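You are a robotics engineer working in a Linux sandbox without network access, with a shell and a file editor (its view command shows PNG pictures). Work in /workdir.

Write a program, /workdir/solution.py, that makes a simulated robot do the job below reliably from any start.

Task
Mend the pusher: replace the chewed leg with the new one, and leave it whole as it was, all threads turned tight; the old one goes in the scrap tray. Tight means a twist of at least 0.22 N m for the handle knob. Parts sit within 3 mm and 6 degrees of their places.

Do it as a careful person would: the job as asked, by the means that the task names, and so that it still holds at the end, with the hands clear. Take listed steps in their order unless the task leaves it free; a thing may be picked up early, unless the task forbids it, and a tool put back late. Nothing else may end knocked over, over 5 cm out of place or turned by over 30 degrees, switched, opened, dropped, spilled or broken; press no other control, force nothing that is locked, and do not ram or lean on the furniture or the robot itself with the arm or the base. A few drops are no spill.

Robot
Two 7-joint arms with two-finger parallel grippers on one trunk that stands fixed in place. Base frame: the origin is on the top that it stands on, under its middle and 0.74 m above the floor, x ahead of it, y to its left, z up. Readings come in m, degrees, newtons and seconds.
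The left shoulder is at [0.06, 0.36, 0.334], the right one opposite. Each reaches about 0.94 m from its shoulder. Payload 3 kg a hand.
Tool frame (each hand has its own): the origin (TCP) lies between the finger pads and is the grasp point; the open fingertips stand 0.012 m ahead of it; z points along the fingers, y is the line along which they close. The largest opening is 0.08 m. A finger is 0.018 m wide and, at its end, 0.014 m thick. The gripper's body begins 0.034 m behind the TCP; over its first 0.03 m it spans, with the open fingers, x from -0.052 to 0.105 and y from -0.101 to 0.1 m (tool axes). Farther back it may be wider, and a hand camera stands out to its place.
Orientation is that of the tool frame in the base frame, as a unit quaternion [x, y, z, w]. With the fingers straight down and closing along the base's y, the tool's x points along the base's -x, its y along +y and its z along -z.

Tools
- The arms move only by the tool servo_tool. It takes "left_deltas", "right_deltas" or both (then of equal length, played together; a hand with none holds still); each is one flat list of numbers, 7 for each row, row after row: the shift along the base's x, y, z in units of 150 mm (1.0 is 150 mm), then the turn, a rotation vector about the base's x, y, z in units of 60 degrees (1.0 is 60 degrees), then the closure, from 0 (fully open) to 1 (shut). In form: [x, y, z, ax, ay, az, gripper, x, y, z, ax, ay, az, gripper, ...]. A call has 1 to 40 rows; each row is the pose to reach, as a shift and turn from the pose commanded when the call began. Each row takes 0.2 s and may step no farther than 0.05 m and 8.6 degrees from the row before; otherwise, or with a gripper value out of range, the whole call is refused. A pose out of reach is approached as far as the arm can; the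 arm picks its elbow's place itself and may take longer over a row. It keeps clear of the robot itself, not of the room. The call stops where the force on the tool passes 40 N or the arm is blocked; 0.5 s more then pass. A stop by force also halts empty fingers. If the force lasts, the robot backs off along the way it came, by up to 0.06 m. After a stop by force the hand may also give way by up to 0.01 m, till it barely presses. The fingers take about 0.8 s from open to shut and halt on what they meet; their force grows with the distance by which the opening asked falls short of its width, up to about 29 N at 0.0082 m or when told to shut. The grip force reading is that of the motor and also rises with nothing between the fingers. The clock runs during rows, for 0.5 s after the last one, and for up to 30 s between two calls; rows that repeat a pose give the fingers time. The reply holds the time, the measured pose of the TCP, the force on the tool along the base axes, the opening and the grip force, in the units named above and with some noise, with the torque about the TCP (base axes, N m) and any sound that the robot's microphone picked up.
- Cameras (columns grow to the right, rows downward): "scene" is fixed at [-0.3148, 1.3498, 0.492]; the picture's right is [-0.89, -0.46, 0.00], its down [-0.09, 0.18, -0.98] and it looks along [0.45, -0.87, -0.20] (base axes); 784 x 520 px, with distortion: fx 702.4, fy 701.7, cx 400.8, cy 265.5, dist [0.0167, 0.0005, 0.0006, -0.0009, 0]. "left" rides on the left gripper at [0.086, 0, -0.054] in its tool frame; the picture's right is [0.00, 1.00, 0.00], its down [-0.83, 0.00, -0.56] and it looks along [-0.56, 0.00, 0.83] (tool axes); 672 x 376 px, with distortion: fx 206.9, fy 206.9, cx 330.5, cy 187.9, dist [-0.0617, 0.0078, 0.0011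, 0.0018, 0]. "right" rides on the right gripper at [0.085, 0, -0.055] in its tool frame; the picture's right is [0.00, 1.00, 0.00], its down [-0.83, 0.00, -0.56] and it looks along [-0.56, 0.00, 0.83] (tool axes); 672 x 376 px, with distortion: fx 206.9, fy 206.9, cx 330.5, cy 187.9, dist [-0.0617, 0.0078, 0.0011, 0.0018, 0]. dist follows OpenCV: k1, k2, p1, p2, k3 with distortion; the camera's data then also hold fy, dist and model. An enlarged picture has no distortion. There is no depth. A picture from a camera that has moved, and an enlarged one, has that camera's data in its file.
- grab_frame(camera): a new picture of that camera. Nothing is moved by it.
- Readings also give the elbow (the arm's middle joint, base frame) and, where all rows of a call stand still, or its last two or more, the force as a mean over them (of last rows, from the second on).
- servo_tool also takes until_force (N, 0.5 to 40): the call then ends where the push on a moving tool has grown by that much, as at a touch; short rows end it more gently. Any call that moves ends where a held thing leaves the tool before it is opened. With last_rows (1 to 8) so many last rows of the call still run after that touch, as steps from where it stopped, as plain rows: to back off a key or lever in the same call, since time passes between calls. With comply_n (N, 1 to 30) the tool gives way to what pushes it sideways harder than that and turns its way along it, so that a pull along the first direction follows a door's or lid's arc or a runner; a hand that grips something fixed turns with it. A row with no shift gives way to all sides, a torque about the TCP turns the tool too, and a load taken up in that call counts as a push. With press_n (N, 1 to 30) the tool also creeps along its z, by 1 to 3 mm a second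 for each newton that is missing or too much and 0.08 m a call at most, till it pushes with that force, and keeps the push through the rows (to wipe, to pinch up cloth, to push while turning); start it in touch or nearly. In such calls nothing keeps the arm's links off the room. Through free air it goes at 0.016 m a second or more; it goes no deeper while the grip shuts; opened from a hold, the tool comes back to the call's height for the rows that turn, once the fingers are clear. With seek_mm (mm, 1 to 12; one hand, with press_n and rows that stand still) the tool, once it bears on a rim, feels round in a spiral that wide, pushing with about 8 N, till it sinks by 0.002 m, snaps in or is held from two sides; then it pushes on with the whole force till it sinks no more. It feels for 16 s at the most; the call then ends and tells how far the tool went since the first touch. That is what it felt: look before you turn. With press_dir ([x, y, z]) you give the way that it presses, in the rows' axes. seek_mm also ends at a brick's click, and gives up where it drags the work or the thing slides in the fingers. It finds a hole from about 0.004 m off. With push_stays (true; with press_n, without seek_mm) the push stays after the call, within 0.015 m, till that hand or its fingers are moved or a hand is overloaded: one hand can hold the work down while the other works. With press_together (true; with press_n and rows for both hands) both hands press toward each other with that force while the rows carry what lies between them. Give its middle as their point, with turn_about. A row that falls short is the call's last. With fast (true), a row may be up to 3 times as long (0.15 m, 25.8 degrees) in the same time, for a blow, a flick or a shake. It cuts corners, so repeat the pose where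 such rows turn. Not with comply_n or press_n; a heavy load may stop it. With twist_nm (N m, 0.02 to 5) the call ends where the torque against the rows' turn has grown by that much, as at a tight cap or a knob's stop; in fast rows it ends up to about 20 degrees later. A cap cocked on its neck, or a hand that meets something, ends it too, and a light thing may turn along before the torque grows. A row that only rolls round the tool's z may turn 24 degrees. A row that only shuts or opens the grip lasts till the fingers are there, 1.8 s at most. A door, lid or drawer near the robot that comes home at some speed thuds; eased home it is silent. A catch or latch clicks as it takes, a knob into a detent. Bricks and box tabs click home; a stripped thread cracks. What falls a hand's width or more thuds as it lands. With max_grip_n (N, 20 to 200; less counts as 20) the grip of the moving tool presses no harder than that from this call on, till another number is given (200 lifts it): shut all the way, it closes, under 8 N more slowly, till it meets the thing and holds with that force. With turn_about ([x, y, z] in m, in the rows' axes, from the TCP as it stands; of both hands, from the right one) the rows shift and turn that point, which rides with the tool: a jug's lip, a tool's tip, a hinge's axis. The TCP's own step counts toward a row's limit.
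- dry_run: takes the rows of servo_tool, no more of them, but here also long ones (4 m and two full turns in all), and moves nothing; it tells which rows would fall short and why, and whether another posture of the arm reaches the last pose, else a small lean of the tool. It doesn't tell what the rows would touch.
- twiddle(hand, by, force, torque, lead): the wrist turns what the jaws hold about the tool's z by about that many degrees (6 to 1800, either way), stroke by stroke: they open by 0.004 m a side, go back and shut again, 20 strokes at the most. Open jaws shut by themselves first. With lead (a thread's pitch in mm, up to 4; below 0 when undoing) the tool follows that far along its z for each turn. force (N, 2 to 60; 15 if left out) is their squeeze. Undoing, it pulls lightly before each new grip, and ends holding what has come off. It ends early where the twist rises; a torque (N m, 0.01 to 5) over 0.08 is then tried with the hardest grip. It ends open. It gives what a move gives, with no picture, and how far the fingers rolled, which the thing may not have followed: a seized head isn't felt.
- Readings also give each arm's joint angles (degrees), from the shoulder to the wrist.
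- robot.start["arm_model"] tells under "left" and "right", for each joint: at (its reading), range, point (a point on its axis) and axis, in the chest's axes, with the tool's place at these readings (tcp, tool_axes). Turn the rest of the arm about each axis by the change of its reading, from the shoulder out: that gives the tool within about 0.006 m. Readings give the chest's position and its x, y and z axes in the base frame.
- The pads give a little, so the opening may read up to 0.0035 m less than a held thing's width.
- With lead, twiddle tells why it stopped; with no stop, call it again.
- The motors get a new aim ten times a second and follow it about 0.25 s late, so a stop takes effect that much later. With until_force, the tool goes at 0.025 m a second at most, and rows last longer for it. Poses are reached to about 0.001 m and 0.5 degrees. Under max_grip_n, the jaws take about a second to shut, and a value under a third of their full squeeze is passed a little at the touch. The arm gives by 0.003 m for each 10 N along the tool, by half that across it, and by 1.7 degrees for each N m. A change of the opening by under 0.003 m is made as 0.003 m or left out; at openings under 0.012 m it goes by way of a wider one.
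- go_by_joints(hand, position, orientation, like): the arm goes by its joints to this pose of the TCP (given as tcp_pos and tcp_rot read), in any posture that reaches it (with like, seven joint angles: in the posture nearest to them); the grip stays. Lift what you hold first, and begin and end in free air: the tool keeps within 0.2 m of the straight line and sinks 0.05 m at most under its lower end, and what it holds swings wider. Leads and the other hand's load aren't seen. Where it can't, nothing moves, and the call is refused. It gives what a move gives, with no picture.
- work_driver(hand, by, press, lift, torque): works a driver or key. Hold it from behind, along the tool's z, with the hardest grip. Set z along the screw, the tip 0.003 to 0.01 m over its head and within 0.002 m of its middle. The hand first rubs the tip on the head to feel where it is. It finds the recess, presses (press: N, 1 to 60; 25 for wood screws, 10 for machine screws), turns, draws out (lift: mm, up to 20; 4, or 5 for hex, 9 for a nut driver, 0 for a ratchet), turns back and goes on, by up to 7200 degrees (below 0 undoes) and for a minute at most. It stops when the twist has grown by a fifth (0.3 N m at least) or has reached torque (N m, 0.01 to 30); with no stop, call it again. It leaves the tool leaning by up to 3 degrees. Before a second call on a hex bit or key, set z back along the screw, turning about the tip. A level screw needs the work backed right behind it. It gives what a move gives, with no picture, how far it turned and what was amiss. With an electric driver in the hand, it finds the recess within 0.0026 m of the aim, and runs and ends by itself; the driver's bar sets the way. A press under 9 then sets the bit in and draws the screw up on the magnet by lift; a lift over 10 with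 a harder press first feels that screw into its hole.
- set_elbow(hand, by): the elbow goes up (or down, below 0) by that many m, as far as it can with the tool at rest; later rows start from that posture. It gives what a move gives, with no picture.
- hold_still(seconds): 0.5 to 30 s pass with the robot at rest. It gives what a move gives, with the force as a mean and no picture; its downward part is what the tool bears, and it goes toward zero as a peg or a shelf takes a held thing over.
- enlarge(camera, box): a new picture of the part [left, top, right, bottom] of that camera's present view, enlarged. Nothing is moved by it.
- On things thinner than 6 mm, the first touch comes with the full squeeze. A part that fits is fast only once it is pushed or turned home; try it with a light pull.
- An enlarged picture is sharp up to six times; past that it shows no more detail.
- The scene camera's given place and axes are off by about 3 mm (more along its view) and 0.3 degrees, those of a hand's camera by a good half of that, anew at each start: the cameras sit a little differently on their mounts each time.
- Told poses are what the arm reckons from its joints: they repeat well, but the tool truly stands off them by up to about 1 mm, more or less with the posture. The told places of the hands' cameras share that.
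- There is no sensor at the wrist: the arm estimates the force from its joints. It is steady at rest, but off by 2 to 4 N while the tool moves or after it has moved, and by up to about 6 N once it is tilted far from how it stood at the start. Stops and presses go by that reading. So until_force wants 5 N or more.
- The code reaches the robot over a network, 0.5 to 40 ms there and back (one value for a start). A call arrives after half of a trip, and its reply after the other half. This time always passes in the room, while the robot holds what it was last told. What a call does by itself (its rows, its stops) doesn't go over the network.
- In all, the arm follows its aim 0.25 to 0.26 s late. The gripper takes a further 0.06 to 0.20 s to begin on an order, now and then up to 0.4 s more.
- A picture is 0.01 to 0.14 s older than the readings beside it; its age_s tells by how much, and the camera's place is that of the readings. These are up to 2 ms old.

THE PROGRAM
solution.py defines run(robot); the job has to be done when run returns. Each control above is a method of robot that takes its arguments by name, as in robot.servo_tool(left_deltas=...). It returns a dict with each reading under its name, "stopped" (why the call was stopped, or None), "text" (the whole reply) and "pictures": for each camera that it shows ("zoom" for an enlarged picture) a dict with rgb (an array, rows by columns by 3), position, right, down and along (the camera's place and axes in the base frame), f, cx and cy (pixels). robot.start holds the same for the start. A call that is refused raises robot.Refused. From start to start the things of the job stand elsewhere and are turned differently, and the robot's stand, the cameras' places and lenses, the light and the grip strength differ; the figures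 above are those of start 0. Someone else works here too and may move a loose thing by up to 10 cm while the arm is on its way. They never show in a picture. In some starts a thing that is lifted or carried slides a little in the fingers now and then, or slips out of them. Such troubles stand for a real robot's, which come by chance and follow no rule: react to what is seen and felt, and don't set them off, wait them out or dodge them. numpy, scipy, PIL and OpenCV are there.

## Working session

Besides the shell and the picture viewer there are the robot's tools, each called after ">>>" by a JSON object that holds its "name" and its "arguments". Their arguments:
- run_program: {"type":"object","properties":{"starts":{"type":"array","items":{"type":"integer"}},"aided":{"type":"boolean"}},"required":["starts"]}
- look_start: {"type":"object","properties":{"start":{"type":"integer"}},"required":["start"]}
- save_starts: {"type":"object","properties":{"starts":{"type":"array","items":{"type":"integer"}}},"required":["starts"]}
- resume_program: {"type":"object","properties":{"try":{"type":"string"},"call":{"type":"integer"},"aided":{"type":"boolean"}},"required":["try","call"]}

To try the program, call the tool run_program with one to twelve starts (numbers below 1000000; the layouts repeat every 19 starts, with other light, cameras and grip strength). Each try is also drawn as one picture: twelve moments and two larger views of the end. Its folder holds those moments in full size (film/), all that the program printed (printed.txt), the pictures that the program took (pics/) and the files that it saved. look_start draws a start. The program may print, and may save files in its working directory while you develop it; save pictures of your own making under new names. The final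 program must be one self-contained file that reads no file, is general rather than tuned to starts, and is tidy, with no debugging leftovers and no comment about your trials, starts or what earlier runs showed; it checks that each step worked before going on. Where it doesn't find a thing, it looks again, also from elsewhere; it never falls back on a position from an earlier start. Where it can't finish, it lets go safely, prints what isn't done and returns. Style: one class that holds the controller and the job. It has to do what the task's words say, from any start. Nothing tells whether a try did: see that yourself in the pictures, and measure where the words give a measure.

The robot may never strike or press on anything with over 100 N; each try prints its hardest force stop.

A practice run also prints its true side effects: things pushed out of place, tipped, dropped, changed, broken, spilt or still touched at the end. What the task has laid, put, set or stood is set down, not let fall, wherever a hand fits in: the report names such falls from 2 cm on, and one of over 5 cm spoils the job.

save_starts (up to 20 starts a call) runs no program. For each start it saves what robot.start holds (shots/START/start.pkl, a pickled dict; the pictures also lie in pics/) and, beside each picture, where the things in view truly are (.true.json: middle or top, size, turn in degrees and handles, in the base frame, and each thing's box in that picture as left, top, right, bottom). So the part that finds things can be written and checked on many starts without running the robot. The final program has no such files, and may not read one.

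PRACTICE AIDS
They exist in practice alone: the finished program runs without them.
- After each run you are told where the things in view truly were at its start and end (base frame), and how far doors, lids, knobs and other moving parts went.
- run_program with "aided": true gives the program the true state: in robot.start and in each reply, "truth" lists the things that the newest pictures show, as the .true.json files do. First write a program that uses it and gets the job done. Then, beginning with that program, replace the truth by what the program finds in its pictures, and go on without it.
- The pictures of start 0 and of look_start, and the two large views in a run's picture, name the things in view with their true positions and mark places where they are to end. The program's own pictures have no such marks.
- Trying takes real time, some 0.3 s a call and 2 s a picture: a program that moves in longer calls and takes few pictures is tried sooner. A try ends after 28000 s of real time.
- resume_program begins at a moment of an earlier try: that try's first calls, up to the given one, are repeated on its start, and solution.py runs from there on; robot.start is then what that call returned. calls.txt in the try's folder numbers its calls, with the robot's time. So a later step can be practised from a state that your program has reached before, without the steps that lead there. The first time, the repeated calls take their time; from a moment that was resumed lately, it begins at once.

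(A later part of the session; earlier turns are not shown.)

```bash
cd /workdir && cat src/a_geom.py src/b_vision.py
```

```text
"""Mend the pusher: swap its chewed leg for the new one and screw it together again."""

from contextlib import suppress
from types import SimpleNamespace

import cv2
import numpy as np
from scipy import ndimage
from scipy.spatial import ConvexHull
from scipy.spatial.transform import Rotation

HANDS = ("left", "right")
SIDE = {"left": 1, "right": -1}
DOWN = np.diag([1.0, -1.0, -1.0, 1.0])  # turns an upright frame into a tool with its fingers down

# Colours, as bounds on log(red / green), log(green / blue), log(red) and the first less the
# second, each against the table's; and how gently a colour's likeness fades at its bounds.
TABLE, ORANGE, LIGHT_WOOD, DARK_WOOD, BLACK, RED, GREY, BRASS = range(8)
COLOURS = np.array([
    [(-0.09, -0.12, -1.3, -9.00), (0.12, 0.16, 9.0, 0.07)],
    [(0.33, 0.22, -1.4, -9.00), (0.80, 9.00, 9.0, 9.00)],
    [(0.13, -0.06, -1.1, 0.00), (0.42, 0.36, 9.0, 9.00)],
    [(0.01, -0.22, -1.7, 0.07), (0.45, 0.22, 9.0, 9.00)],
    [(-9.00, -9.00, -9.0, -9.00), (0.08, 0.02, -0.6, 9.00)],
    [(0.42, -9.00, -9.0, -9.00), (9.00, 0.08, 9.0, 9.00)],
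    [(-9.00, -9.00, -0.9, -9.00), (0.02, -0.10, 9.0, 9.00)],
    [(-0.14, 0.05, -0.9, -9.00), (0.25, 9.00, 9.0, 9.00)]], np.float32)
FADE = np.array([0.06, 0.1, 0.3, 0.06], np.float32)


def frame(x=0.0, y=0.0, z=0.0, yaw=0.0):
    """The 4 x 4 pose at (x, y, z), turned by yaw degrees about the vertical."""
    c, s = np.cos(np.radians(yaw)), np.sin(np.radians(yaw))
    return np.array([[c, -s, 0, x], [s, c, 0, y], [0, 0, 1, z], [0, 0, 0, 1.0]])


def nudge(step):
    """The pose that shifts by step[:3] and turns by the rotation vector step[3:]."""
    pose = np.eye(4)
    pose[:3, :3] = Rotation.from_rotvec(step[3:]).as_matrix()
    pose[:3, 3] = step[:3]
    return pose


def offset(origin, pose):
    """The step that leads from origin to pose, in the axes of origin."""
    between = np.linalg.inv(origin) @ pose
    return np.r_[between[:3, 3], Rotation.from_matrix(between[:3, :3]).as_rotvec()]


def carry(pose, points):
    return points @ pose[:3, :3].T + pose[:3, 3]


def heading(pose):
    return np.degrees(np.arctan2(pose[1, 0], pose[0, 0]))


def wrap(angle, low=-180.0):
    return (angle - low) % 360 + low


def solid(corners, colour):
    """A convex piece, from its corners in mm: its face planes, and spots along its edges."""
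    corners = np.array(corners, float) / 1000
    hull = ConvexHull(corners)
    spots, ways = [], []
    for face, neighbours in enumerate(hull.neighbors):
        for other in neighbours:
            if other > face and hull.equations[face, :3] @ hull.equations[other, :3] < 0.99999:
                a, b = corners[np.intersect1d(hull.simplices[face], hull.simplices[other])]
                length = np.linalg.norm(b - a)
                count = int(np.ceil(length / (0.004 if length > 0.05 else 0.0025)))
                spots += [a + (b - a) * (i + 0.5) / count for i in range(count)]
                ways += [(b - a) / length] * count
    return SimpleNamespace(corners=corners, planes=np.unique(hull.equations.round(7), axis=0),
                           spots=np.array(spots), ways=np.array(ways), colour=colour)


def prism(outline, bottom, top, colour):
    return solid([(x, y, z) for x, y in outline for z in (bottom, top)], colour)


def block(xs, ys, zs, colour):
    return prism([(x, y) for x in xs for y in ys], *zs, colour)


def circle(x, y, radius, sides=12):
    radius *= 2 / (1 + np.cos(np.pi / sides))
    return [(x + radius * np.cos(a), y + radius * np.sin(a))
            for a in np.arange(sides) * 2 * np.pi / sides]


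def finger_shape(gap):
    """The hand in its tool frame, a little oversize, with the fingers this far apart."""
    inner = 500 * gap - 2
    fingers = [solid([(x, side * (inner + y), z) for x in (-12, 12)
                      for y, z in ((0, 14), (18, 14), (18, -8), (0, -8))]
                     + [(x, side * (inner + y), -36) for x in (-14, 14) for y in (8, 34)], GREY)
               for side in (-1, 1)]
    return fingers + [block((-40, 24), (-105, 105), (-50, -31), GREY)]


# Each part stands on z = 0 of its own frame, with x along its length. Sizes are in mm.
LEG = ([block((-110, 110), (-6.5, 6.5), (2, 43), ORANGE),
        block((-105, 105), (-4, 4), (0, 2), BLACK)]
       + [prism([(x - 8, 6.4), (x + 8, 6.4), (x + 11, 16.3), (x - 11, 16.3)], 8, 28.1, ORANGE)
          for x in (-45, 45)])
SOLE = ([block((-120, 120), (-16, 16), (0, 28), TABLE)]
        + [solid([(*xy, z) for radius, z in ((3.8, 46), (3.8, 76), (2.8, 77))
                  for xy in circle(x, 0, radius)], GREY) for x in (-98, 98)])
RISER = [block((-119.8, 119.8), (-15, 15), (0, 26), DARK_WOOD)]
HANDLE = [block((-119.8, 119.8), (-15, 15), (0, 10), LIGHT_WOOD)] + [
    solid([(x, y, z) for x, z in outline for y in (-10.5, 10.5)], LIGHT_WOOD) for outline in (
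        [(-50.5, 54), (-46, 68), (-34, 75.5), (34, 75.5), (46, 68), (50.5, 54)],
        [(-54, 9), (-50.5, 55), (-35, 55), (-38, 9)],
        [(54, 9), (50.5, 55), (35, 55), (38, 9)],
        [(-50, 9), (-50, 21), (50, 21), (50, 9)])]
KNOB = [prism(circle(0, 0, 10.3), 0, 12, BLACK), prism(circle(0, 0, 6.1), 24.5, 25, BRASS)] + [
    prism([(r * np.cos(np.radians(lobe + a)), r * np.sin(np.radians(lobe + a)))
           for r, a in ((0, 0), (13.7, -36), (17, -8), (17.4, 0), (17, 8), (13.7, 36))],
          11, 24.3, BLACK) for lobe in range(0, 360, 72)]
TRAY = [prism([(sx * x, sy * y) for x, y in ((135, 36), (133, 40.5), (128.5, 42.5))
               for sx in (-1, 1) for sy in (-1, 1)], 0, 30, RED)]

SHAPES = {"sole": SOLE, "good leg": LEG, "old leg": LEG, "new leg": LEG, "riser": RISER,
          "handle": HANDLE, "first knob": KNOB, "second knob": KNOB, "tray": TRAY}
# Where each part belongs, in the frame of the sole.
SEATS = {"sole": frame(), "good leg": frame(y=0.0225, yaw=180), "old leg": frame(y=-0.0225),
         "new leg": frame(y=-0.0225), "riser": frame(z=0.028), "handle": frame(z=0.054),
         "first knob": frame(x=-0.098, z=0.064), "second knob": frame(x=0.098, z=0.064)}


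def cast(scene, origins, rays):
    """For each ray: how far off it first meets a (shape, pose) of the scene, and what colour."""
    depth, colour = np.full(len(rays), np.inf), np.full(len(rays), TABLE)
    for shape, pose in scene:
        start, way = carry(np.linalg.inv(pose), origins), rays @ pose[:3, :3]
        for piece in shape:
            rate = way @ piece.planes[:, :3].T + 1e-12
            reach = -(start @ piece.planes[:, :3].T + piece.planes[:, 3]) / rate
            enter = np.where(rate < 0, reach, -np.inf).max(axis=1)
            leave = np.where(rate > 0, reach, np.inf).min(axis=1)
            first = (0 < enter) & (enter < leave) & (enter < depth)
            depth[first], colour[first] = enter[first], piece.colour
    return depth, colour


def project(view, points):
    """The pixels of points in a view; what lies behind or far beside it lands off the picture."""
    seen = (points - view.camera[:3, 3]) @ view.camera[:3, :3]
    x, y = np.moveaxis(seen[..., :2] / np.maximum(seen[..., 2:], 1e-4), -1, 0).clip(-2.5, 2.5)
    k1, k2, p1, p2, k3 = view.distortion
    r = x * x + y * y
    gain = 1 + r * (k1 + r * (k2 + r * k3))
    bent = np.stack([x * gain + 2 * p1 * x * y + p2 * (r + 2 * x * x),
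                     y * gain + 2 * p2 * x * y + p1 * (r + 2 * y * y)], axis=-1)
    return bent * view.focus + view.centre


def sample(image, pixels):
    """The image's values at a 2-d array of pixels; zero off the picture."""
    return cv2.remap(image, pixels.astype(np.float32), None, cv2.INTER_LINEAR)


def log_colour(rgb):
    red, green, blue = np.moveaxis(np.log(rgb + 8), -1, 0)
    return np.stack([red - green, green - blue, red, red - 2 * green + blue], axis=-1)


def likeness(view, rgb, colour):
    """How well, from 0 to 1, colours out of a view match a material."""
    shade = log_colour(rgb) - view.table
    inside = np.minimum(shade - COLOURS[colour, 0], COLOURS[colour, 1] - shade)
    return np.clip(0.5 + inside / FADE, 0, 1).min(axis=-1)


def make_view(picture, tool, gap, mount):
    """A hand camera's picture with its corrected pose, the table's colour and the hand masked."""
    camera = np.eye(4)
    camera[:3] = np.transpose([picture[key] for key in ("right", "down", "along", "position")])
    rgb = cv2.GaussianBlur(picture["rgb"].astype(np.float32), (0, 0), 0.6)
    shade = log_colour(rgb[::2, ::2]).reshape(-1, 4)
    table = np.array([0.19, 0.28, 5.0, -0.09])
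    for spread in ((0.13, 0.14, 0.8, 0.12), (0.05, 0.07, 0.8, 0.06)):
        near = (abs(shade - table) < spread).all(axis=1)
        table = np.median(shade[near], axis=0) if near.any() else table
    view = SimpleNamespace(camera=camera @ mount, rgb=rgb, table=table,
                           distortion=picture.get("dist", np.zeros(5)),
                           focus=np.array([picture["f"], picture.get("fy", picture["f"])]),
                           centre=np.array([picture["cx"], picture["cy"]]),
                           clear=np.ones(rgb.shape[:2], np.float32))
    return masked(view, [(finger_shape(gap), tool)])


def masked(view, scene, margin=0):
    """The view without what the scene covers in it, and so many pixels around that."""
    clear = np.ones_like(view.clear)
    for shape, pose in scene:
        for piece in shape:
            outline = project(view, carry(pose, np.vstack([piece.corners, piece.spots])))
            cv2.fillConvexPoly(clear, cv2.convexHull(outline.round().astype(np.int32)), 0)
    clear = view.clear * cv2.erode(clear, np.ones((2 * margin + 1,) * 2))
    return SimpleNamespace(**{**vars(view), "clear": clear})


def evidence(views, points, colour):
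    """For each view and each point of a grid: its likeness to a material, and if it is seen."""
    pixels = [project(view, points) for view in views]
    return (np.array([likeness(view, sample(view.rgb, at), colour)
                      for view, at in zip(views, pixels)]),
            np.array([sample(view.clear, at) > 0.99 for view, at in zip(views, pixels)]))


def top_view(scene, xs, ys):
    """The height and the colour of a scene seen from straight above, indexed [x, y]."""
    above = np.stack(np.meshgrid(xs, ys, [1.0], indexing="ij"), axis=-1).reshape(-1, 3)
    depth, colour = cast(scene, above, np.tile([0.0, 0.0, -1.0], (len(above), 1)))
    return np.maximum(1 - depth, 0).reshape(len(xs), -1), colour.reshape(len(xs), -1)


def search(views, scene, low, high, yaws, count):
    """The likeliest places of a scene on the table between two corners, by its top faces."""
    cell = 0.003
    span = cell * np.arange(-52, 53)
    height, colour = top_view(scene, span, span)
    level = np.round(height / 0.012)
    xs, ys = (np.arange(a - 0.15, b + 0.15, cell) for a, b in zip(low, high))
    layers = []
    for tint, step in sorted(set(zip(colour[height > 0], level[height > 0]))):
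        face = (colour == tint) & (level == step)
        if tint != TABLE and face.sum() > 30:
            rim = ndimage.binary_dilation(face, iterations=4) & (colour != tint)
            grid = np.stack(np.meshgrid(xs, ys, [height[face].mean()], indexing="ij"), axis=-1)
            match, seen = evidence(views, grid[:, :, 0], tint)
            agreed = ((match * seen).sum(axis=0) / np.maximum(seen.sum(axis=0), 1)) ** 2
            layers.append((np.float32(face / face.sum() - rim / rim.sum()), np.float32(agreed)))
    scores = np.zeros((len(yaws), len(xs), len(ys)), np.float32)
    for score, yaw in zip(scores, yaws):
        turn = cv2.getRotationMatrix2D((52, 52), yaw, 1)
        for stencil, match in layers:
            score += cv2.filter2D(match, -1, cv2.warpAffine(stencil, turn, stencil.shape))
    scores = scores[:, 50:-50, 50:-50]
    places = []
    for _ in range(count):
        k, i, j = np.unravel_index(scores.argmax(), scores.shape)
        places.append(frame(xs[50 + i], ys[50 + j], 0, yaws[k]))
        scores[:, max(i - 6, 0):i + 7, max(j - 6, 0):j + 7] = -1
    return places


def model_edges(view, moving, others):
    """Spots on the moving shapes' edges where the view should show a change of colour."""
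    pieces = [(piece, pose) for shape, pose in moving for piece in shape]
    spots = np.vstack([carry(pose, piece.spots) for piece, pose in pieces])
    ways = np.vstack([piece.ways @ pose[:3, :3].T for piece, pose in pieces])
    own = np.concatenate([np.full(len(piece.spots), piece.colour) for piece, _ in pieces])
    eye = view.camera[:3, 3]
    rays = spots - eye
    across = np.cross(rays, ways)
    distance = np.linalg.norm(rays, axis=1)
    keep = ((sample(view.clear, project(view, spots)[None])[0] > 0.99)
            & (np.linalg.norm(across, axis=1) > 0.3 * distance))
    keep[keep] = cast(moving + others, eye, rays[keep])[0] > 1 - 0.0007 / distance[keep]
    spots, ways, own, rays, across = (a[keep] for a in (spots, ways, own, rays, across))
    across *= (distance[keep] / view.focus[0] / np.linalg.norm(across, axis=1))[:, None]
    far_a, a, b, far_b = (cast(moving + others, eye, rays + side * across)[1]
                          for side in (-1.8, -0.4, 0.4, 1.8))
    keep = (a != b) & (a == far_a) & (b == far_b) & ((a == own) | (b == own))
    return spots[keep], ways[keep], across[keep], a[keep], b[keep]


def measure_edges(view, moving, others, reach):
    """Seek each model edge in the picture, up to reach pixels across it.

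    Gives the spots, the pixels that each moves across its edge per metre, the pixels by which
    the picture's edge lies off, and how clear that edge is, from 0 to 1.
    """
    spots, ways, across, before, after = model_edges(view, moving, others)
    if not len(spots):
        return np.zeros((0, 3)), np.zeros((0, 3)), np.zeros(0), np.zeros(0)
    pixels = project(view, spots)
    slope = np.stack([(project(view, spots + 1e-5 * axis) - pixels) / 1e-5
                      for axis in np.eye(3)], axis=-1)
    normal = np.einsum("nij,nj->ni", slope, ways)[:, ::-1] * [1, -1]
    normal /= np.linalg.norm(normal, axis=1, keepdims=True)
    normal *= np.sign(np.einsum("ni,nij,nj->n", normal, slope, across))[:, None]
    steps = np.arange(-reach - 3, reach + 3.1, 0.5)
    line = pixels[:, None] + steps[:, None] * normal[:, None]
    rgb = sample(view.rgb, line)
    lean = likeness(view, rgb, after[:, None]) - likeness(view, rgb, before[:, None])
    jump = ndimage.correlate1d(lean, np.array([-1, -1, -1, -1, 0, 1, 1, 1, 1]) / 8, axis=1)
    change = np.linalg.norm(ndimage.correlate1d(np.log(rgb + 8), [-1, 0, 0, 0, 1], axis=1), axis=2)
    hidden = ndimage.minimum_filter1d(sample(view.clear, line), 7, axis=1) < 0.99
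    merit = (jump + 0.5 * np.minimum(change, 0.5) - 0.2 * abs(steps) / reach - 9 * hidden)[:, 6:-6]
    rows, best = np.arange(len(spots))[:, None], merit.argmax(axis=1) + 6
    around = rgb[rows, best[:, None] + np.arange(-4, 5)]
    contrast = around[:, -1] - around[:, 0]
    share = (np.einsum("nkc,nc->nk", around - around[:, :1], contrast)
             / ((contrast ** 2).sum(axis=1, keepdims=True) + 1e-3))
    miss = steps[best] + 2.25 - 0.5 * share.clip(0, 1).sum(axis=1)
    strength = np.clip(2.5 * jump[rows[:, 0], best], 0, 1)
    shown = ~hidden[:, len(steps) // 2]
    pull = np.einsum("ni,nij->nj", normal, slope)
    return spots[shown], pull[shown], miss[shown], strength[shown]


def motion_rows(spots, pull, pose):
    """How the spots move across their edges for a step in the axes of pose."""
    return np.hstack([pull @ pose[:3, :3], np.cross(spots - pose[:3, 3], pull) @ pose[:3, :3]])


def fit(views, scene, others, pose, slack, reaches, mount_slack=(1e-9,) * 6):
    """Move a scene from pose, as far as the slack of each axis allows, onto its pictured edges.

    Gives the pose, the share of edges found in the worst seen direction, and the correction
    of the camera's mount.
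    """
    spread = np.r_[slack, mount_slack]
    step = np.zeros(12)
    for reach in reaches:
        here, mount = pose @ nudge(step[:6]), nudge(step[6:])
        moving = [(shape, here @ seat) for shape, seat in scene]
        rows, misses, strengths = [], [], []
        for view in views:
            view = SimpleNamespace(**{**vars(view), "camera": view.camera @ mount})
            spots, pull, miss, strength = measure_edges(view, moving, others, reach)
            rows.append(np.hstack([motion_rows(spots, pull, here),
                                   -motion_rows(spots, pull, view.camera)]) * spread)
            misses.append(miss)
            strengths.append(strength)
        rows, miss, strength = np.vstack(rows), np.concatenate(misses), np.concatenate(strengths)
        change = np.zeros(12)
        for scale in np.geomspace(reach, max(0.5, reach / 6), 6):
            weight = 0.5 * strength / (1 + ((miss - rows @ change) / scale) ** 2)
            change = np.linalg.solve((rows.T * weight) @ rows + np.eye(12),
                                     (rows.T * weight) @ miss - step / spread)
        step += change * spread
    found = (strength > 0.5) & (abs(miss - rows @ change) < 1.2)
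    telling = (rows[:, :2] / spread[:2]) ** 2
    telling /= telling.sum(axis=1, keepdims=True) + 1e-9
    support = ((found @ telling ** 2) / ((telling ** 2).sum(axis=0) + 1)).min()
    return pose @ nudge(step[:6]), support, nudge(step[6:])
```

```bash
cd /workdir && sed -n 1,470p src/c_job.py
```

```text
KNOBS = ("first knob", "second knob")
BARS = ("riser", "handle")
# How each thing is taken: the TCP's height over its foot and offsets along it, its width between
# the pads, the jaws' opening, and the height over its seat from which it is put in.
GRIPS = {
    "sole": SimpleNamespace(z=0.12, offsets=(0.0,), width=0.022, opening=0.05, entry=0.0),
    "handle": SimpleNamespace(z=0.066, offsets=(0.027,), width=0.022, opening=0.05, entry=0.03),
    "riser": SimpleNamespace(z=0.029, offsets=(0.034,), width=0.03, opening=0.05, entry=0.056),
    **dict.fromkeys(("old leg", "new leg"), SimpleNamespace(
        z=0.0435, offsets=(0.022, 0.045, 0.065), width=0.013, opening=0.031, entry=0.035)),
    **dict.fromkeys(KNOBS, SimpleNamespace(
        z=0.026, offsets=(0.0,), width=0.033, opening=0.046, entry=0.02))}

# Leeway of a fit along and about a thing's own axes, in m and radians.
STANDING = (0.02, 0.02, 0.0007, 0.002, 0.002, 0.3)
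IN_HAND = (0.004, 0.0007, 0.002, 0.005, 0.03, 0.005)
KNOB_IN_HAND = (0.003, 0.003, 0.001, 0.005, 0.005, 0.5)
SEATED = (0.002, 0.002, 0.004, 0.002, 0.02, 0.02)
KNOB_SEATED = (0.0005, 0.0005, 0.005, 0.002, 0.002, 0.5)
MOUNT = (0.0015, 0.0015, 0.0015, 0.003, 0.003, 0.003)
SURE, LIKELY = 0.5, 0.33  # shares of a thing's edges that a picture has to bear out

PITCH = 0.00125
THREAD = 2150  # degrees from a knob's first bite to its seat
SPIN = 216  # a quick stroke: three of a knob's five lobes
SPIN_HEIGHT = 0.0985  # the hand's body clears the handle all round, the fingertips hold a knob
FIRM_HEIGHT = 0.0855  # the pads cover a knob's whole head, the body stays beside the handle
TIGHT = 0.45  # N m, with the margin that the press and the coarse torque reading call for

CELL = 0.005
MAP_X, MAP_Y = np.arange(-0.2, 0.85, CELL), np.arange(-0.8, 0.8, CELL)
GRID = np.stack(np.meshgrid(MAP_X, MAP_Y, [0.0], indexing="ij"), axis=-1)[:, :, 0]
# The underside of a hand with its fingers down, from the TCP.
UNDERSIDE = np.array(
    [(x, y, -0.034) for x in (-0.025, 0, 0.025) for y in np.linspace(-0.1, 0.1, 11)]
    + [(x, y, -0.045) for x in (-0.052, 0.05, 0.075, 0.105) for y in (-0.018, 0.018)]
    + [(0, y, 0.012) for y in np.linspace(-0.036, 0.036, 7)])


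def grip_on(name, yaw, along):
    """The tool's pose in the frame of a thing that it takes."""
    return frame(yaw=yaw) @ frame(x=along, z=GRIPS[name].z) @ DOWN


def upright(pose):
    return frame(*pose[:2, 3], 0, heading(pose))


def raised(pose, height):
    return frame(z=height) @ pose


def heights_under(heights, poses, points):
    """By how much a height map stands above the points, at each of the poses."""
    world = points @ np.swapaxes(poses[:, :3, :3], 1, 2) + poses[:, None, :3, 3]
    i = np.clip(np.round((world[..., 0] - MAP_X[0]) / CELL), 0, len(MAP_X) - 1).astype(int)
    j = np.clip(np.round((world[..., 1] - MAP_Y[0]) / CELL), 0, len(MAP_Y) - 1).astype(int)
    return heights[i, j] - world[..., 2]


def widened(heights, margin):
    size = 2 * round(margin / CELL) + 1
    return cv2.dilate(heights, cv2.getStructuringElement(cv2.MORPH_ELLIPSE, (size, size)))


def crowding(heights, poses, points):
    """A cost for each pose: 10 or more where the points would touch, less where they come near."""
    cost = np.zeros(len(poses))
    for margin, weight in ((0.005, 10), (0.015, 1.5), (0.03, 0.3)):
        hits = heights_under(widened(heights, margin), poses, points) > 0.003
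        cost += weight * (hits.any(axis=1) + 3 * hits.mean(axis=1))
    return cost


class PusherMender:
    """Takes the pusher apart, swaps its leg and puts it together again, one hand at a time."""

    def __init__(self, robot):
        self.robot = robot
        self.state = robot.start
        self.base = {h: np.array(robot.start["arm_model"][h]["point"][0][:2]) for h in HANDS}
        self.aim = {hand: self.tool(hand) for hand in HANDS}
        self.opening = dict.fromkeys(HANDS, 0.08)
        self.mount = dict.fromkeys(HANDS, np.eye(4))
        self.parked = set()
        self.hand = "left"
        # Each known thing rests on a holder (None for the table, a hand, or the sole) at a pose.
        self.holder, self.local = {}, {}
        self.taken = np.eye(4)  # the load's pose in the tool frame when the fingers closed
        self.bare = np.zeros(GRID.shape[:2], bool)
        self.clutter = np.zeros(GRID.shape[:2], np.float32)

    # ---- What is where

    def tool(self, hand):
        pose = frame(*self.state[hand + "_tcp_pos"])
        pose[:3, :3] = Rotation.from_quat(self.state[hand + "_tcp_rot"]).as_matrix()
        return pose

    def reading(self, name):
        return self.state[f"{self.hand}_{name}"]

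    def pose(self, name):
        if name is None:
            return np.eye(4)
        if name in HANDS:
            return self.tool(name)
        return self.pose(self.holder[name]) @ self.local[name]

    def put(self, name, holder, pose):
        self.holder[name], self.local[name] = holder, np.linalg.inv(self.pose(holder)) @ pose

    def held(self):
        return next((name for name in self.holder if self.holder[name] == self.hand), None)

    def root(self, name):
        return "sole" if self.holder[name] == "sole" else name

    def group(self, name):
        return [name] + [part for part in self.holder if self.holder[part] == name]

    def model(self, name):
        """A thing and what rides on it, as (shape, pose) in its own frame."""
        return [(SHAPES[part], np.eye(4) if part == name else self.local[part])
                for part in self.group(name)]

    def scene(self, without=()):
        return [(SHAPES[name], self.pose(name)) for name in self.holder if name not in without]

    def footprint(self, name):
        corners = np.vstack([carry(pose, piece.corners)
                             for shape, pose in self.model(name) for piece in shape])
        xs, ys = (np.linspace(a, b, int((b - a) / 0.014) + 2)
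                  for a, b in zip(corners.min(axis=0)[:2], corners.max(axis=0)))
        return np.array([(x, y, 0) for x in xs for y in ys])

    def heights(self, without=(), robot=True):
        """A height map of all that stands on the table."""
        heights = self.clutter.copy()
        for shape, pose in self.scene([*without, *(self.group(self.held()) if self.held() else ())]):
            for piece in shape:
                corners = carry(pose, piece.corners)
                cells = np.round((corners[:, 1::-1] - (MAP_Y[0], MAP_X[0])) / CELL).astype(np.int32)
                heights = np.maximum(heights, cv2.fillConvexPoly(
                    np.zeros_like(heights), cv2.convexHull(cells), corners[:, 2].max()))
        return np.where(robot & self.robot_cells(0), np.float32(0.6), heights)

    def robot_cells(self, margin):
        """The map's cells under the arms' feet and the post between them."""
        discs = [(self.base[hand], 0.095) for hand in HANDS] + [((0, 0), 0.055)]
        return np.any([np.linalg.norm(GRID[..., :2] - centre, axis=-1) < radius + margin
                       for centre, radius in discs], axis=0)

    # ---- Moving

    def bearing(self, hand, xy):
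        away = self.base[hand] - xy
        return np.degrees(np.arctan2(away[..., 1], away[..., 0]))

    def wrist(self, hand, poses):
        """The last joint's angle at tool poses with the fingers down."""
        yaw = np.degrees(np.arctan2(poses[..., 1, 0], poses[..., 0, 0]))
        return wrap(SIDE[hand] * (yaw - self.bearing(hand, poses[..., :2, 3])), -225)

    def with_wrist(self, hand, x, y, z, wrist):
        return frame(x, y, z, self.bearing(hand, np.array([x, y])) + SIDE[hand] * wrist) @ DOWN

    def strain(self, hand, poses):
        """A cost for each tool pose: 10 or more where the arm is at or past its limits."""
        reach, other = (np.linalg.norm(poses[:, :2, 3] - self.base[h], axis=1)
                        for h in (hand, HANDS[hand == "left"]))
        return (np.interp(reach, (0.265, 0.28, 0.3, 0.34, 0.38, 0.42, 0.68, 0.75, 0.79),
                          (30, 9, 4, 2.5, 0.8, 0, 0.3, 2, 30))
                + np.interp(other, (0.17, 0.21, 0.25, 0.3), (30, 4, 1, 0))
                + np.interp(self.wrist(hand, poses), (-208, -198, -175, 75, 105, 117),
                            (30, 1.5, 0, 0, 1.5, 30)))

    def across(self, start, goal):
        """Close-set (x, y, z, yaw) from one tool pose to another, round the robot's own parts."""
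        share = np.linspace(0, 1, 120)
        path = start[:3, 3] + share[:, None] * (goal[:3, 3] - start[:3, 3])
        for centre, radius in (((0, 0), 0.21), *((self.base[hand], 0.3) for hand in HANDS)):
            distance = np.linalg.norm(path[:, :2] - centre, axis=1)
            travel = np.linalg.norm(path[-1, :2] - path[0, :2]) * share
            least = np.minimum(radius, np.minimum(distance[0] + 0.7 * travel,
                                                  distance[-1] + 0.7 * travel[::-1]))
            path[:, :2] = centre + (path[:, :2] - centre) * np.maximum(1, least / distance)[:, None]
        wrist = np.interp(share, (0, 1), self.wrist(self.hand, np.array([start, goal])))
        yaw = np.unwrap(self.bearing(self.hand, path[:, :2]), period=360) + SIDE[self.hand] * wrist
        return np.column_stack([path, yaw])

    def rows_along(self, path, start, goal, step):
        """Poses along a path, a servo row apart, whose lean goes over from start's to goal's."""
        moves = np.diff(path, axis=0)
        cost = np.maximum(np.linalg.norm(moves[:, :3], axis=1) / step, abs(moves[:, 3]) / 7.8)
        leans = [offset(frame(yaw=heading(end)) @ DOWN, end) * [0, 0, 0, 1, 1, 1]
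                 for end in (start, goal)]
        cost = np.r_[0, np.cumsum(cost + 1e-6)]
        count = int(np.ceil(cost[-1] + np.degrees(np.linalg.norm(leans[1] - leans[0])) / 3))
        return [frame(*(np.interp(share * cost[-1], cost, axis) for axis in path.T)) @ DOWN
                @ nudge(leans[0] + share * (leans[1] - leans[0]))
                for share in np.arange(1, count + 1) / count]

    def straight(self, start, goal, step=0.04):
        turn = wrap(heading(goal) - heading(start))
        path = np.array([[*start[:3, 3], heading(start)], [*goal[:3, 3], heading(start) + turn]])
        return self.rows_along(path, start, goal, step)

    def route(self, start, goal, load=None, grip=None):
        """Poses from start to goal over all that is in the way; a load is carried low."""
        path = self.across(start, goal)
        points, floor = UNDERSIDE, 0.16
        if load:
            points = np.vstack([points, carry(np.linalg.inv(grip), self.footprint(load))])
            floor = 0
        level = np.array([frame(x, y, 0, yaw) @ DOWN for x, y, _, yaw in path])
        heights = widened(self.heights(self.group(load) if load else (), robot=False), 0.02)
        need = np.maximum(heights_under(heights, level, points).max(axis=1) + 0.018,
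                          min(floor, max(start[2, 3], goal[2, 3])))
        need[[0, -1]] = np.maximum(need[[0, -1]], (start[2, 3], goal[2, 3]))
        way = np.r_[0, np.cumsum(np.linalg.norm(np.diff(path, axis=0) * [1, 1, 0, 0.002], axis=1))]
        path[:, 2] = (need - (1.2 if load else 0.6) * abs(way[:, None] - way)).max(axis=1)
        path = np.vstack([[*start[:3, 3], path[0, 3]], path, [*goal[:3, 3], path[-1, 3]]])
        return self.rows_along(path, start, goal, 0.03 if load else 0.045)

    def deltas(self, poses, openings):
        aim, rows, turn = self.aim[self.hand], [], np.zeros(3)
        for pose, opening in zip(poses, openings):
            short = Rotation.from_matrix(pose[:3, :3] @ aim[:3, :3].T).as_rotvec(degrees=True)
            long = short * (1 - 360 / max(np.linalg.norm(short), 1e-9))
            turn = min((short, long), key=lambda way: np.linalg.norm(way - turn) - 1e-3 * (way is short))
            rows += [*(pose[:3, 3] - aim[:3, 3]) / 0.15, *turn / 60, 1 - opening / 0.08]
        return {self.hand + "_deltas": [float(value) for value in rows]}

    def reachable(self, poses):
        poses = poses[::-int(np.ceil(len(poses) / 40))][::-1]
        try:
            reply = self.robot.dry_run(**self.deltas(poses, [0.05] * len(poses)))
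        except self.robot.Refused:
            return False
        return "fall short" not in reply["text"]

    def servo(self, poses, openings=None, **options):
        """Run the working hand through poses. True if a stop asked for in options ended that."""
        hand, load = self.hand, self.held()
        openings = openings or [self.opening[hand]] * len(poses)
        self.parked.discard(hand)
        for first in range(0, len(poses), 40):
            rows = slice(first, first + 40)
            self.state = self.robot.servo_tool(**self.deltas(poses[rows], openings[rows]), **options)
            self.opening[hand] = openings[rows][-1]
            aim, tool = poses[rows][-1], self.tool(hand)
            error = offset(aim, tool)
            astray = np.linalg.norm(error[:3]) > 0.004 or np.linalg.norm(error[3:]) > 0.05
            known = not (astray or self.state["stopped"] or "press_n" in options)
            self.aim[hand] = aim @ nudge(0.25 * error) if known else tool
            if load and self.reading("finger_gap") < 0.004:
                self.put(load, None, frame(*tool[:2, 3], 0, heading(self.pose(load))))
                raise RuntimeError(f"the {load} slipped out of the fingers")
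            if options and self.state["stopped"]:
                return True
            if not known and not options:
                raise RuntimeError(f"the {hand} hand was stopped: {self.state['stopped']}")
        return False

    def move(self, goal, step=0.04, **options):
        return self.servo(self.straight(self.aim[self.hand], goal, step), **options)

    def travel(self, goal):
        load = self.held()
        poses = self.route(self.aim[self.hand], goal, load, load and np.linalg.inv(self.local[load]))
        if not self.reachable(poses):
            raise RuntimeError(f"the {self.hand} hand has no way to {goal[:3, 3].round(2)}")
        self.servo(poses)

    def set_jaws(self, opening):
        self.servo([self.aim[self.hand]], [opening])

    def use(self, hand):
        """Make this the working hand, with the other one out of its way."""
        self.hand = HANDS[hand == "left"]
        self.park()
        self.hand = hand

    def park(self):
        if self.hand not in self.parked:
            x, y = self.base[self.hand] + (-0.06, SIDE[self.hand] * 0.34)
            self.rise(0.2)
            self.travel(self.with_wrist(self.hand, x, y, 0.4, -45))
            self.parked.add(self.hand)

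    def rise(self, height):
        aim = self.aim[self.hand]
        if aim[2, 3] < height:
            self.move(raised(aim, height - aim[2, 3]))

    def untwist(self):
        """With the tool at rest in free air, bring a strayed elbow back into line with it."""
        hand, aim, joints = self.hand, self.aim[self.hand], self.reading("joint angles")
        if abs(joints[2]) > 25:
            like = [-SIDE[hand] * wrap(self.bearing(hand, aim[:2, 3]) + 180),
                    joints[1] * np.cos(np.radians(joints[2])), 0, joints[3], 0,
                    joints[5] * np.cos(np.radians(joints[4])), self.wrist(hand, aim)]
            with suppress(self.robot.Refused):
                self.state = self.robot.go_by_joints(
                    hand=hand, position=aim[:3, 3].tolist(), like=[float(angle) for angle in like],
                    orientation=Rotation.from_matrix(aim[:3, :3]).as_quat().tolist())
                self.aim[hand] = self.tool(hand)

    # ---- Looking

    def look(self):
        picture = self.robot.grab_frame(camera=self.hand)["pictures"][self.hand]
        return make_view(picture, self.tool(self.hand), self.reading("finger_gap"),
                         self.mount[self.hand])

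    def best_fit(self, views, name, guesses, slack, reaches):
        """Fit a thing from each guess; gives the best pose and how well it is borne out."""
        scene, others = self.model(name), self.scene(self.group(name))
        return max((fit(views, scene, others, guess, slack, reaches)[:2] for guess in guesses),
                   key=lambda result: result[1])

    def variants(self, name, pose):
        """The turns of a pose that only a close fit can tell apart."""
        if name in KNOBS:
            return [pose @ frame(yaw=yaw) for yaw in (0, 24, -24)]
        return [pose, pose @ frame(yaw=180)] if name in ("old leg", "new leg") else [pose]

    def seek(self, views, name, radius):
        """Search the views for a thing on the table, this far round where it was."""
        last = self.pose(name)
        others = self.scene(self.group(name))
        low = np.maximum(last[:2, 3] - radius, (-0.06, -0.55))
        high = np.minimum(last[:2, 3] + radius, (0.7, 0.5))
        yaws = heading(last) + (np.arange(-36, 36, 18) if name in KNOBS else np.arange(-90, 90, 5))
        places = search([masked(view, others, 1) for view in views], self.model(name),
                        low, high, yaws, 3)
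        pose, support = self.best_fit(views, name, [guess for place in places for guess in
                                                    self.variants(name, place)], STANDING, (9, 5, 3, 2))
        if support > LIKELY:
            self.put(name, None, pose)
        return support > LIKELY

    def find(self, name, view):
        """Bring a standing thing's pose up to date; it is a setback if the thing has moved far."""
        last = upright(self.pose(name))
        pose, support = self.best_fit([view], name, self.variants(name, last), STANDING, (8, 4, 2, 2))
        if support > SURE:
            self.put(name, None, pose)
        elif not self.seek([view], name, 0.12):
            self.hunt(name)
            raise RuntimeError(f"the {name} had to be looked for")
        step = offset(last, self.pose(name))
        if np.linalg.norm(step[:2]) + (0 if name in KNOBS else 0.1 * abs(step[5])) > 0.015:
            raise RuntimeError(f"the {name} is not where it was")

    def hunt(self, name):
        if not self.seek(self.overview(), name, 1.0):
            raise RuntimeError(f"the {name} is nowhere to be seen")

    def peek(self, name, goal):
        """Look past the load at the thing that it is to go into, from beside its goal."""
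        load = self.held()
        above = raised(goal, 0.1 - goal[2, 3]) @ np.linalg.inv(self.taken)
        poses = np.array([above @ frame(0.035, y) for y in (0.06, -0.06)])
        heights = self.heights()
        cost = (self.effort(self.hand, poses, heights)
                + crowding(heights, poses @ self.taken, self.footprint(load)))
        self.travel(poses[cost.argmin()])
        view = self.look()
        self.see_in_hand(load, view)
        self.find(name, view)

    def overview(self):
        """High views of the whole workplace by the working hand."""
        views = []
        self.rise(0.25)
        for y, yaw in ((0.19, 90), (0.19, 0), (-0.17, 0), (-0.17, -90)):
            self.travel(frame(0.38, SIDE[self.hand] * y, 0.36, SIDE[self.hand] * yaw) @ DOWN)
            views.append(self.look())
        return views

    def survey(self):
        """Find the pusher, the tray and the new leg, and map what else is on the table."""
        for self.hand in HANDS:
            self.rise(0.38)
        outer, inner = sorted(HANDS, key=lambda hand: -SIDE[hand] * self.aim[hand][1, 3])
        self.hand = inner
        self.move(frame(0.45, SIDE[inner] * 0.15, 0.38, heading(self.aim[inner])) @ DOWN)
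        self.use(inner)
        views = self.overview()
        for name in ("sole", "tray", "new leg"):
            self.put(name, None, frame(0.3))
            if name == "sole":
                for part in SEATS.keys() - {"sole", "new leg"}:
                    self.holder[part], self.local[part] = "sole", SEATS[part]
            if not self.seek(views, name, 1.0):
                self.use(outer if self.hand == inner else inner)
                views = self.overview()
                if not self.seek(views, name, 1.0):
                    raise RuntimeError(f"the {name} is nowhere to be seen")
        self.map_table(views)

    def map_table(self, views):
        """Mark the bare table, and take all else as a slope that may rise away from the robot."""
        match, seen = evidence([masked(view, self.scene(), 3) for view in views], GRID, TABLE)
        beside = widened(np.float32(top_view(self.scene(), MAP_X, MAP_Y)[0]), 0.05) > 0
        bare = (match * seen > 0.5).any(axis=0) | (beside & ~seen.any(axis=0))
        self.bare = ndimage.binary_opening(ndimage.binary_closing(bare), iterations=2)
        row = np.arange(len(MAP_X))[:, None]
        last_bare = np.maximum.accumulate(np.where(self.bare, row, -1), axis=0)
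        slope = np.minimum(0.012 + 1.5 * CELL * (row - last_bare), 0.28)
        self.clutter = np.float32(slope * (~self.bare & (last_bare >= 0) & ~self.robot_cells(0.05)))

    def calibrate(self):
        """Find the hand camera's true seat from three views of the pusher round one spot."""
        spots = np.array([self.with_wrist(self.hand, x, y, 0.21, -45) for x in np.arange(0.2, 0.43, 0.01)
                          for y in np.arange(-0.25, 0.25, 0.01)])
        cost = (np.linalg.norm(spots[:, :2, 3] - self.pose("sole")[:2, 3], axis=1)
                + np.max([0.3 - np.linalg.norm(spots[:, :2, 3] - self.base[hand], axis=1)
                          for hand in HANDS], axis=0).clip(-0.02) * 5)
        views = []
        for wrist in (-165, -45, 70):
            self.travel(self.with_wrist(self.hand, *spots[cost.argmin(), :3, 3], wrist))
            views.append(self.look())
            self.find("sole", views[-1])
        pose, support, mount = fit(views, self.model("sole"), self.scene(self.group("sole")),
                                   upright(self.pose("sole")), STANDING, (6, 3, 2, 2), MOUNT)
        if support < SURE:
            raise RuntimeError("the views of the pusher do not agree")
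        self.mount[self.hand] = self.mount[self.hand] @ mount
        scars = [self.scars(views, pose @ SEATS[leg]) for leg in ("old leg", "good leg")]
        self.put("sole", None, pose)
        if scars[1] > scars[0]:
            self.put("sole", None, pose @ frame(yaw=180))
            for knob in KNOBS:
                self.local[knob] = self.local[knob] @ frame(yaw=180)

    def scars(self, views, leg):
        """The share of a leg's top that the saw has marked black."""
        points = carry(leg, np.array([(x, 0.002 * y, 0.043) for x in np.arange(-0.085, 0.085, 0.001)
                                      for y in (-1, 1)]))
        match, seen = evidence(views, points[None], ORANGE)
        for shown, view in zip(seen, views):
            eye = view.camera[:3, 3]
            shown &= cast(self.scene(), eye, points - eye)[0] > 0.97
        return (seen & (match < 0.3)).sum() / max(seen.sum(), 1)

    def see_in_hand(self, name, view):
        """Fit the held thing, which may have slid or tipped between the pads."""
        tool, slack = self.tool(self.hand), KNOB_IN_HAND if name in KNOBS else IN_HAND
        guesses = self.variants(name, tool @ self.taken)[:3 if name in KNOBS else 1]
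        pose, support = self.best_fit([view], name, guesses, slack, (10, 5, 3, 2))
        if support < SURE:
            guesses = [tool @ nudge([x, 0, z, 0, lean, 0]) @ self.taken for x in (-0.012, 0, 0.012)
                       for z in (0, 0.004) for lean in (-0.12, 0, 0.12)]
            pose, support = self.best_fit([view], name, guesses, slack, (20, 10, 5, 3, 2))
        if support < LIKELY:
            raise RuntimeError(f"the {name} does not sit well in the hand")
        self.put(name, self.hand, pose)

    def see_seated(self, name, view):
        """Fit a part where it sits on the sole; gives its step from its proper seat."""
        seat = self.pose("sole") @ SEATS[name]
        guesses = self.variants(name, self.pose(name)) if name in KNOBS else [seat]
        pose, support = self.best_fit([view], name, guesses,
                                      KNOB_SEATED if name in KNOBS else SEATED, (8, 4, 2, 2))
        if support < LIKELY:
            raise RuntimeError(f"the {name} is not on the pusher")
```

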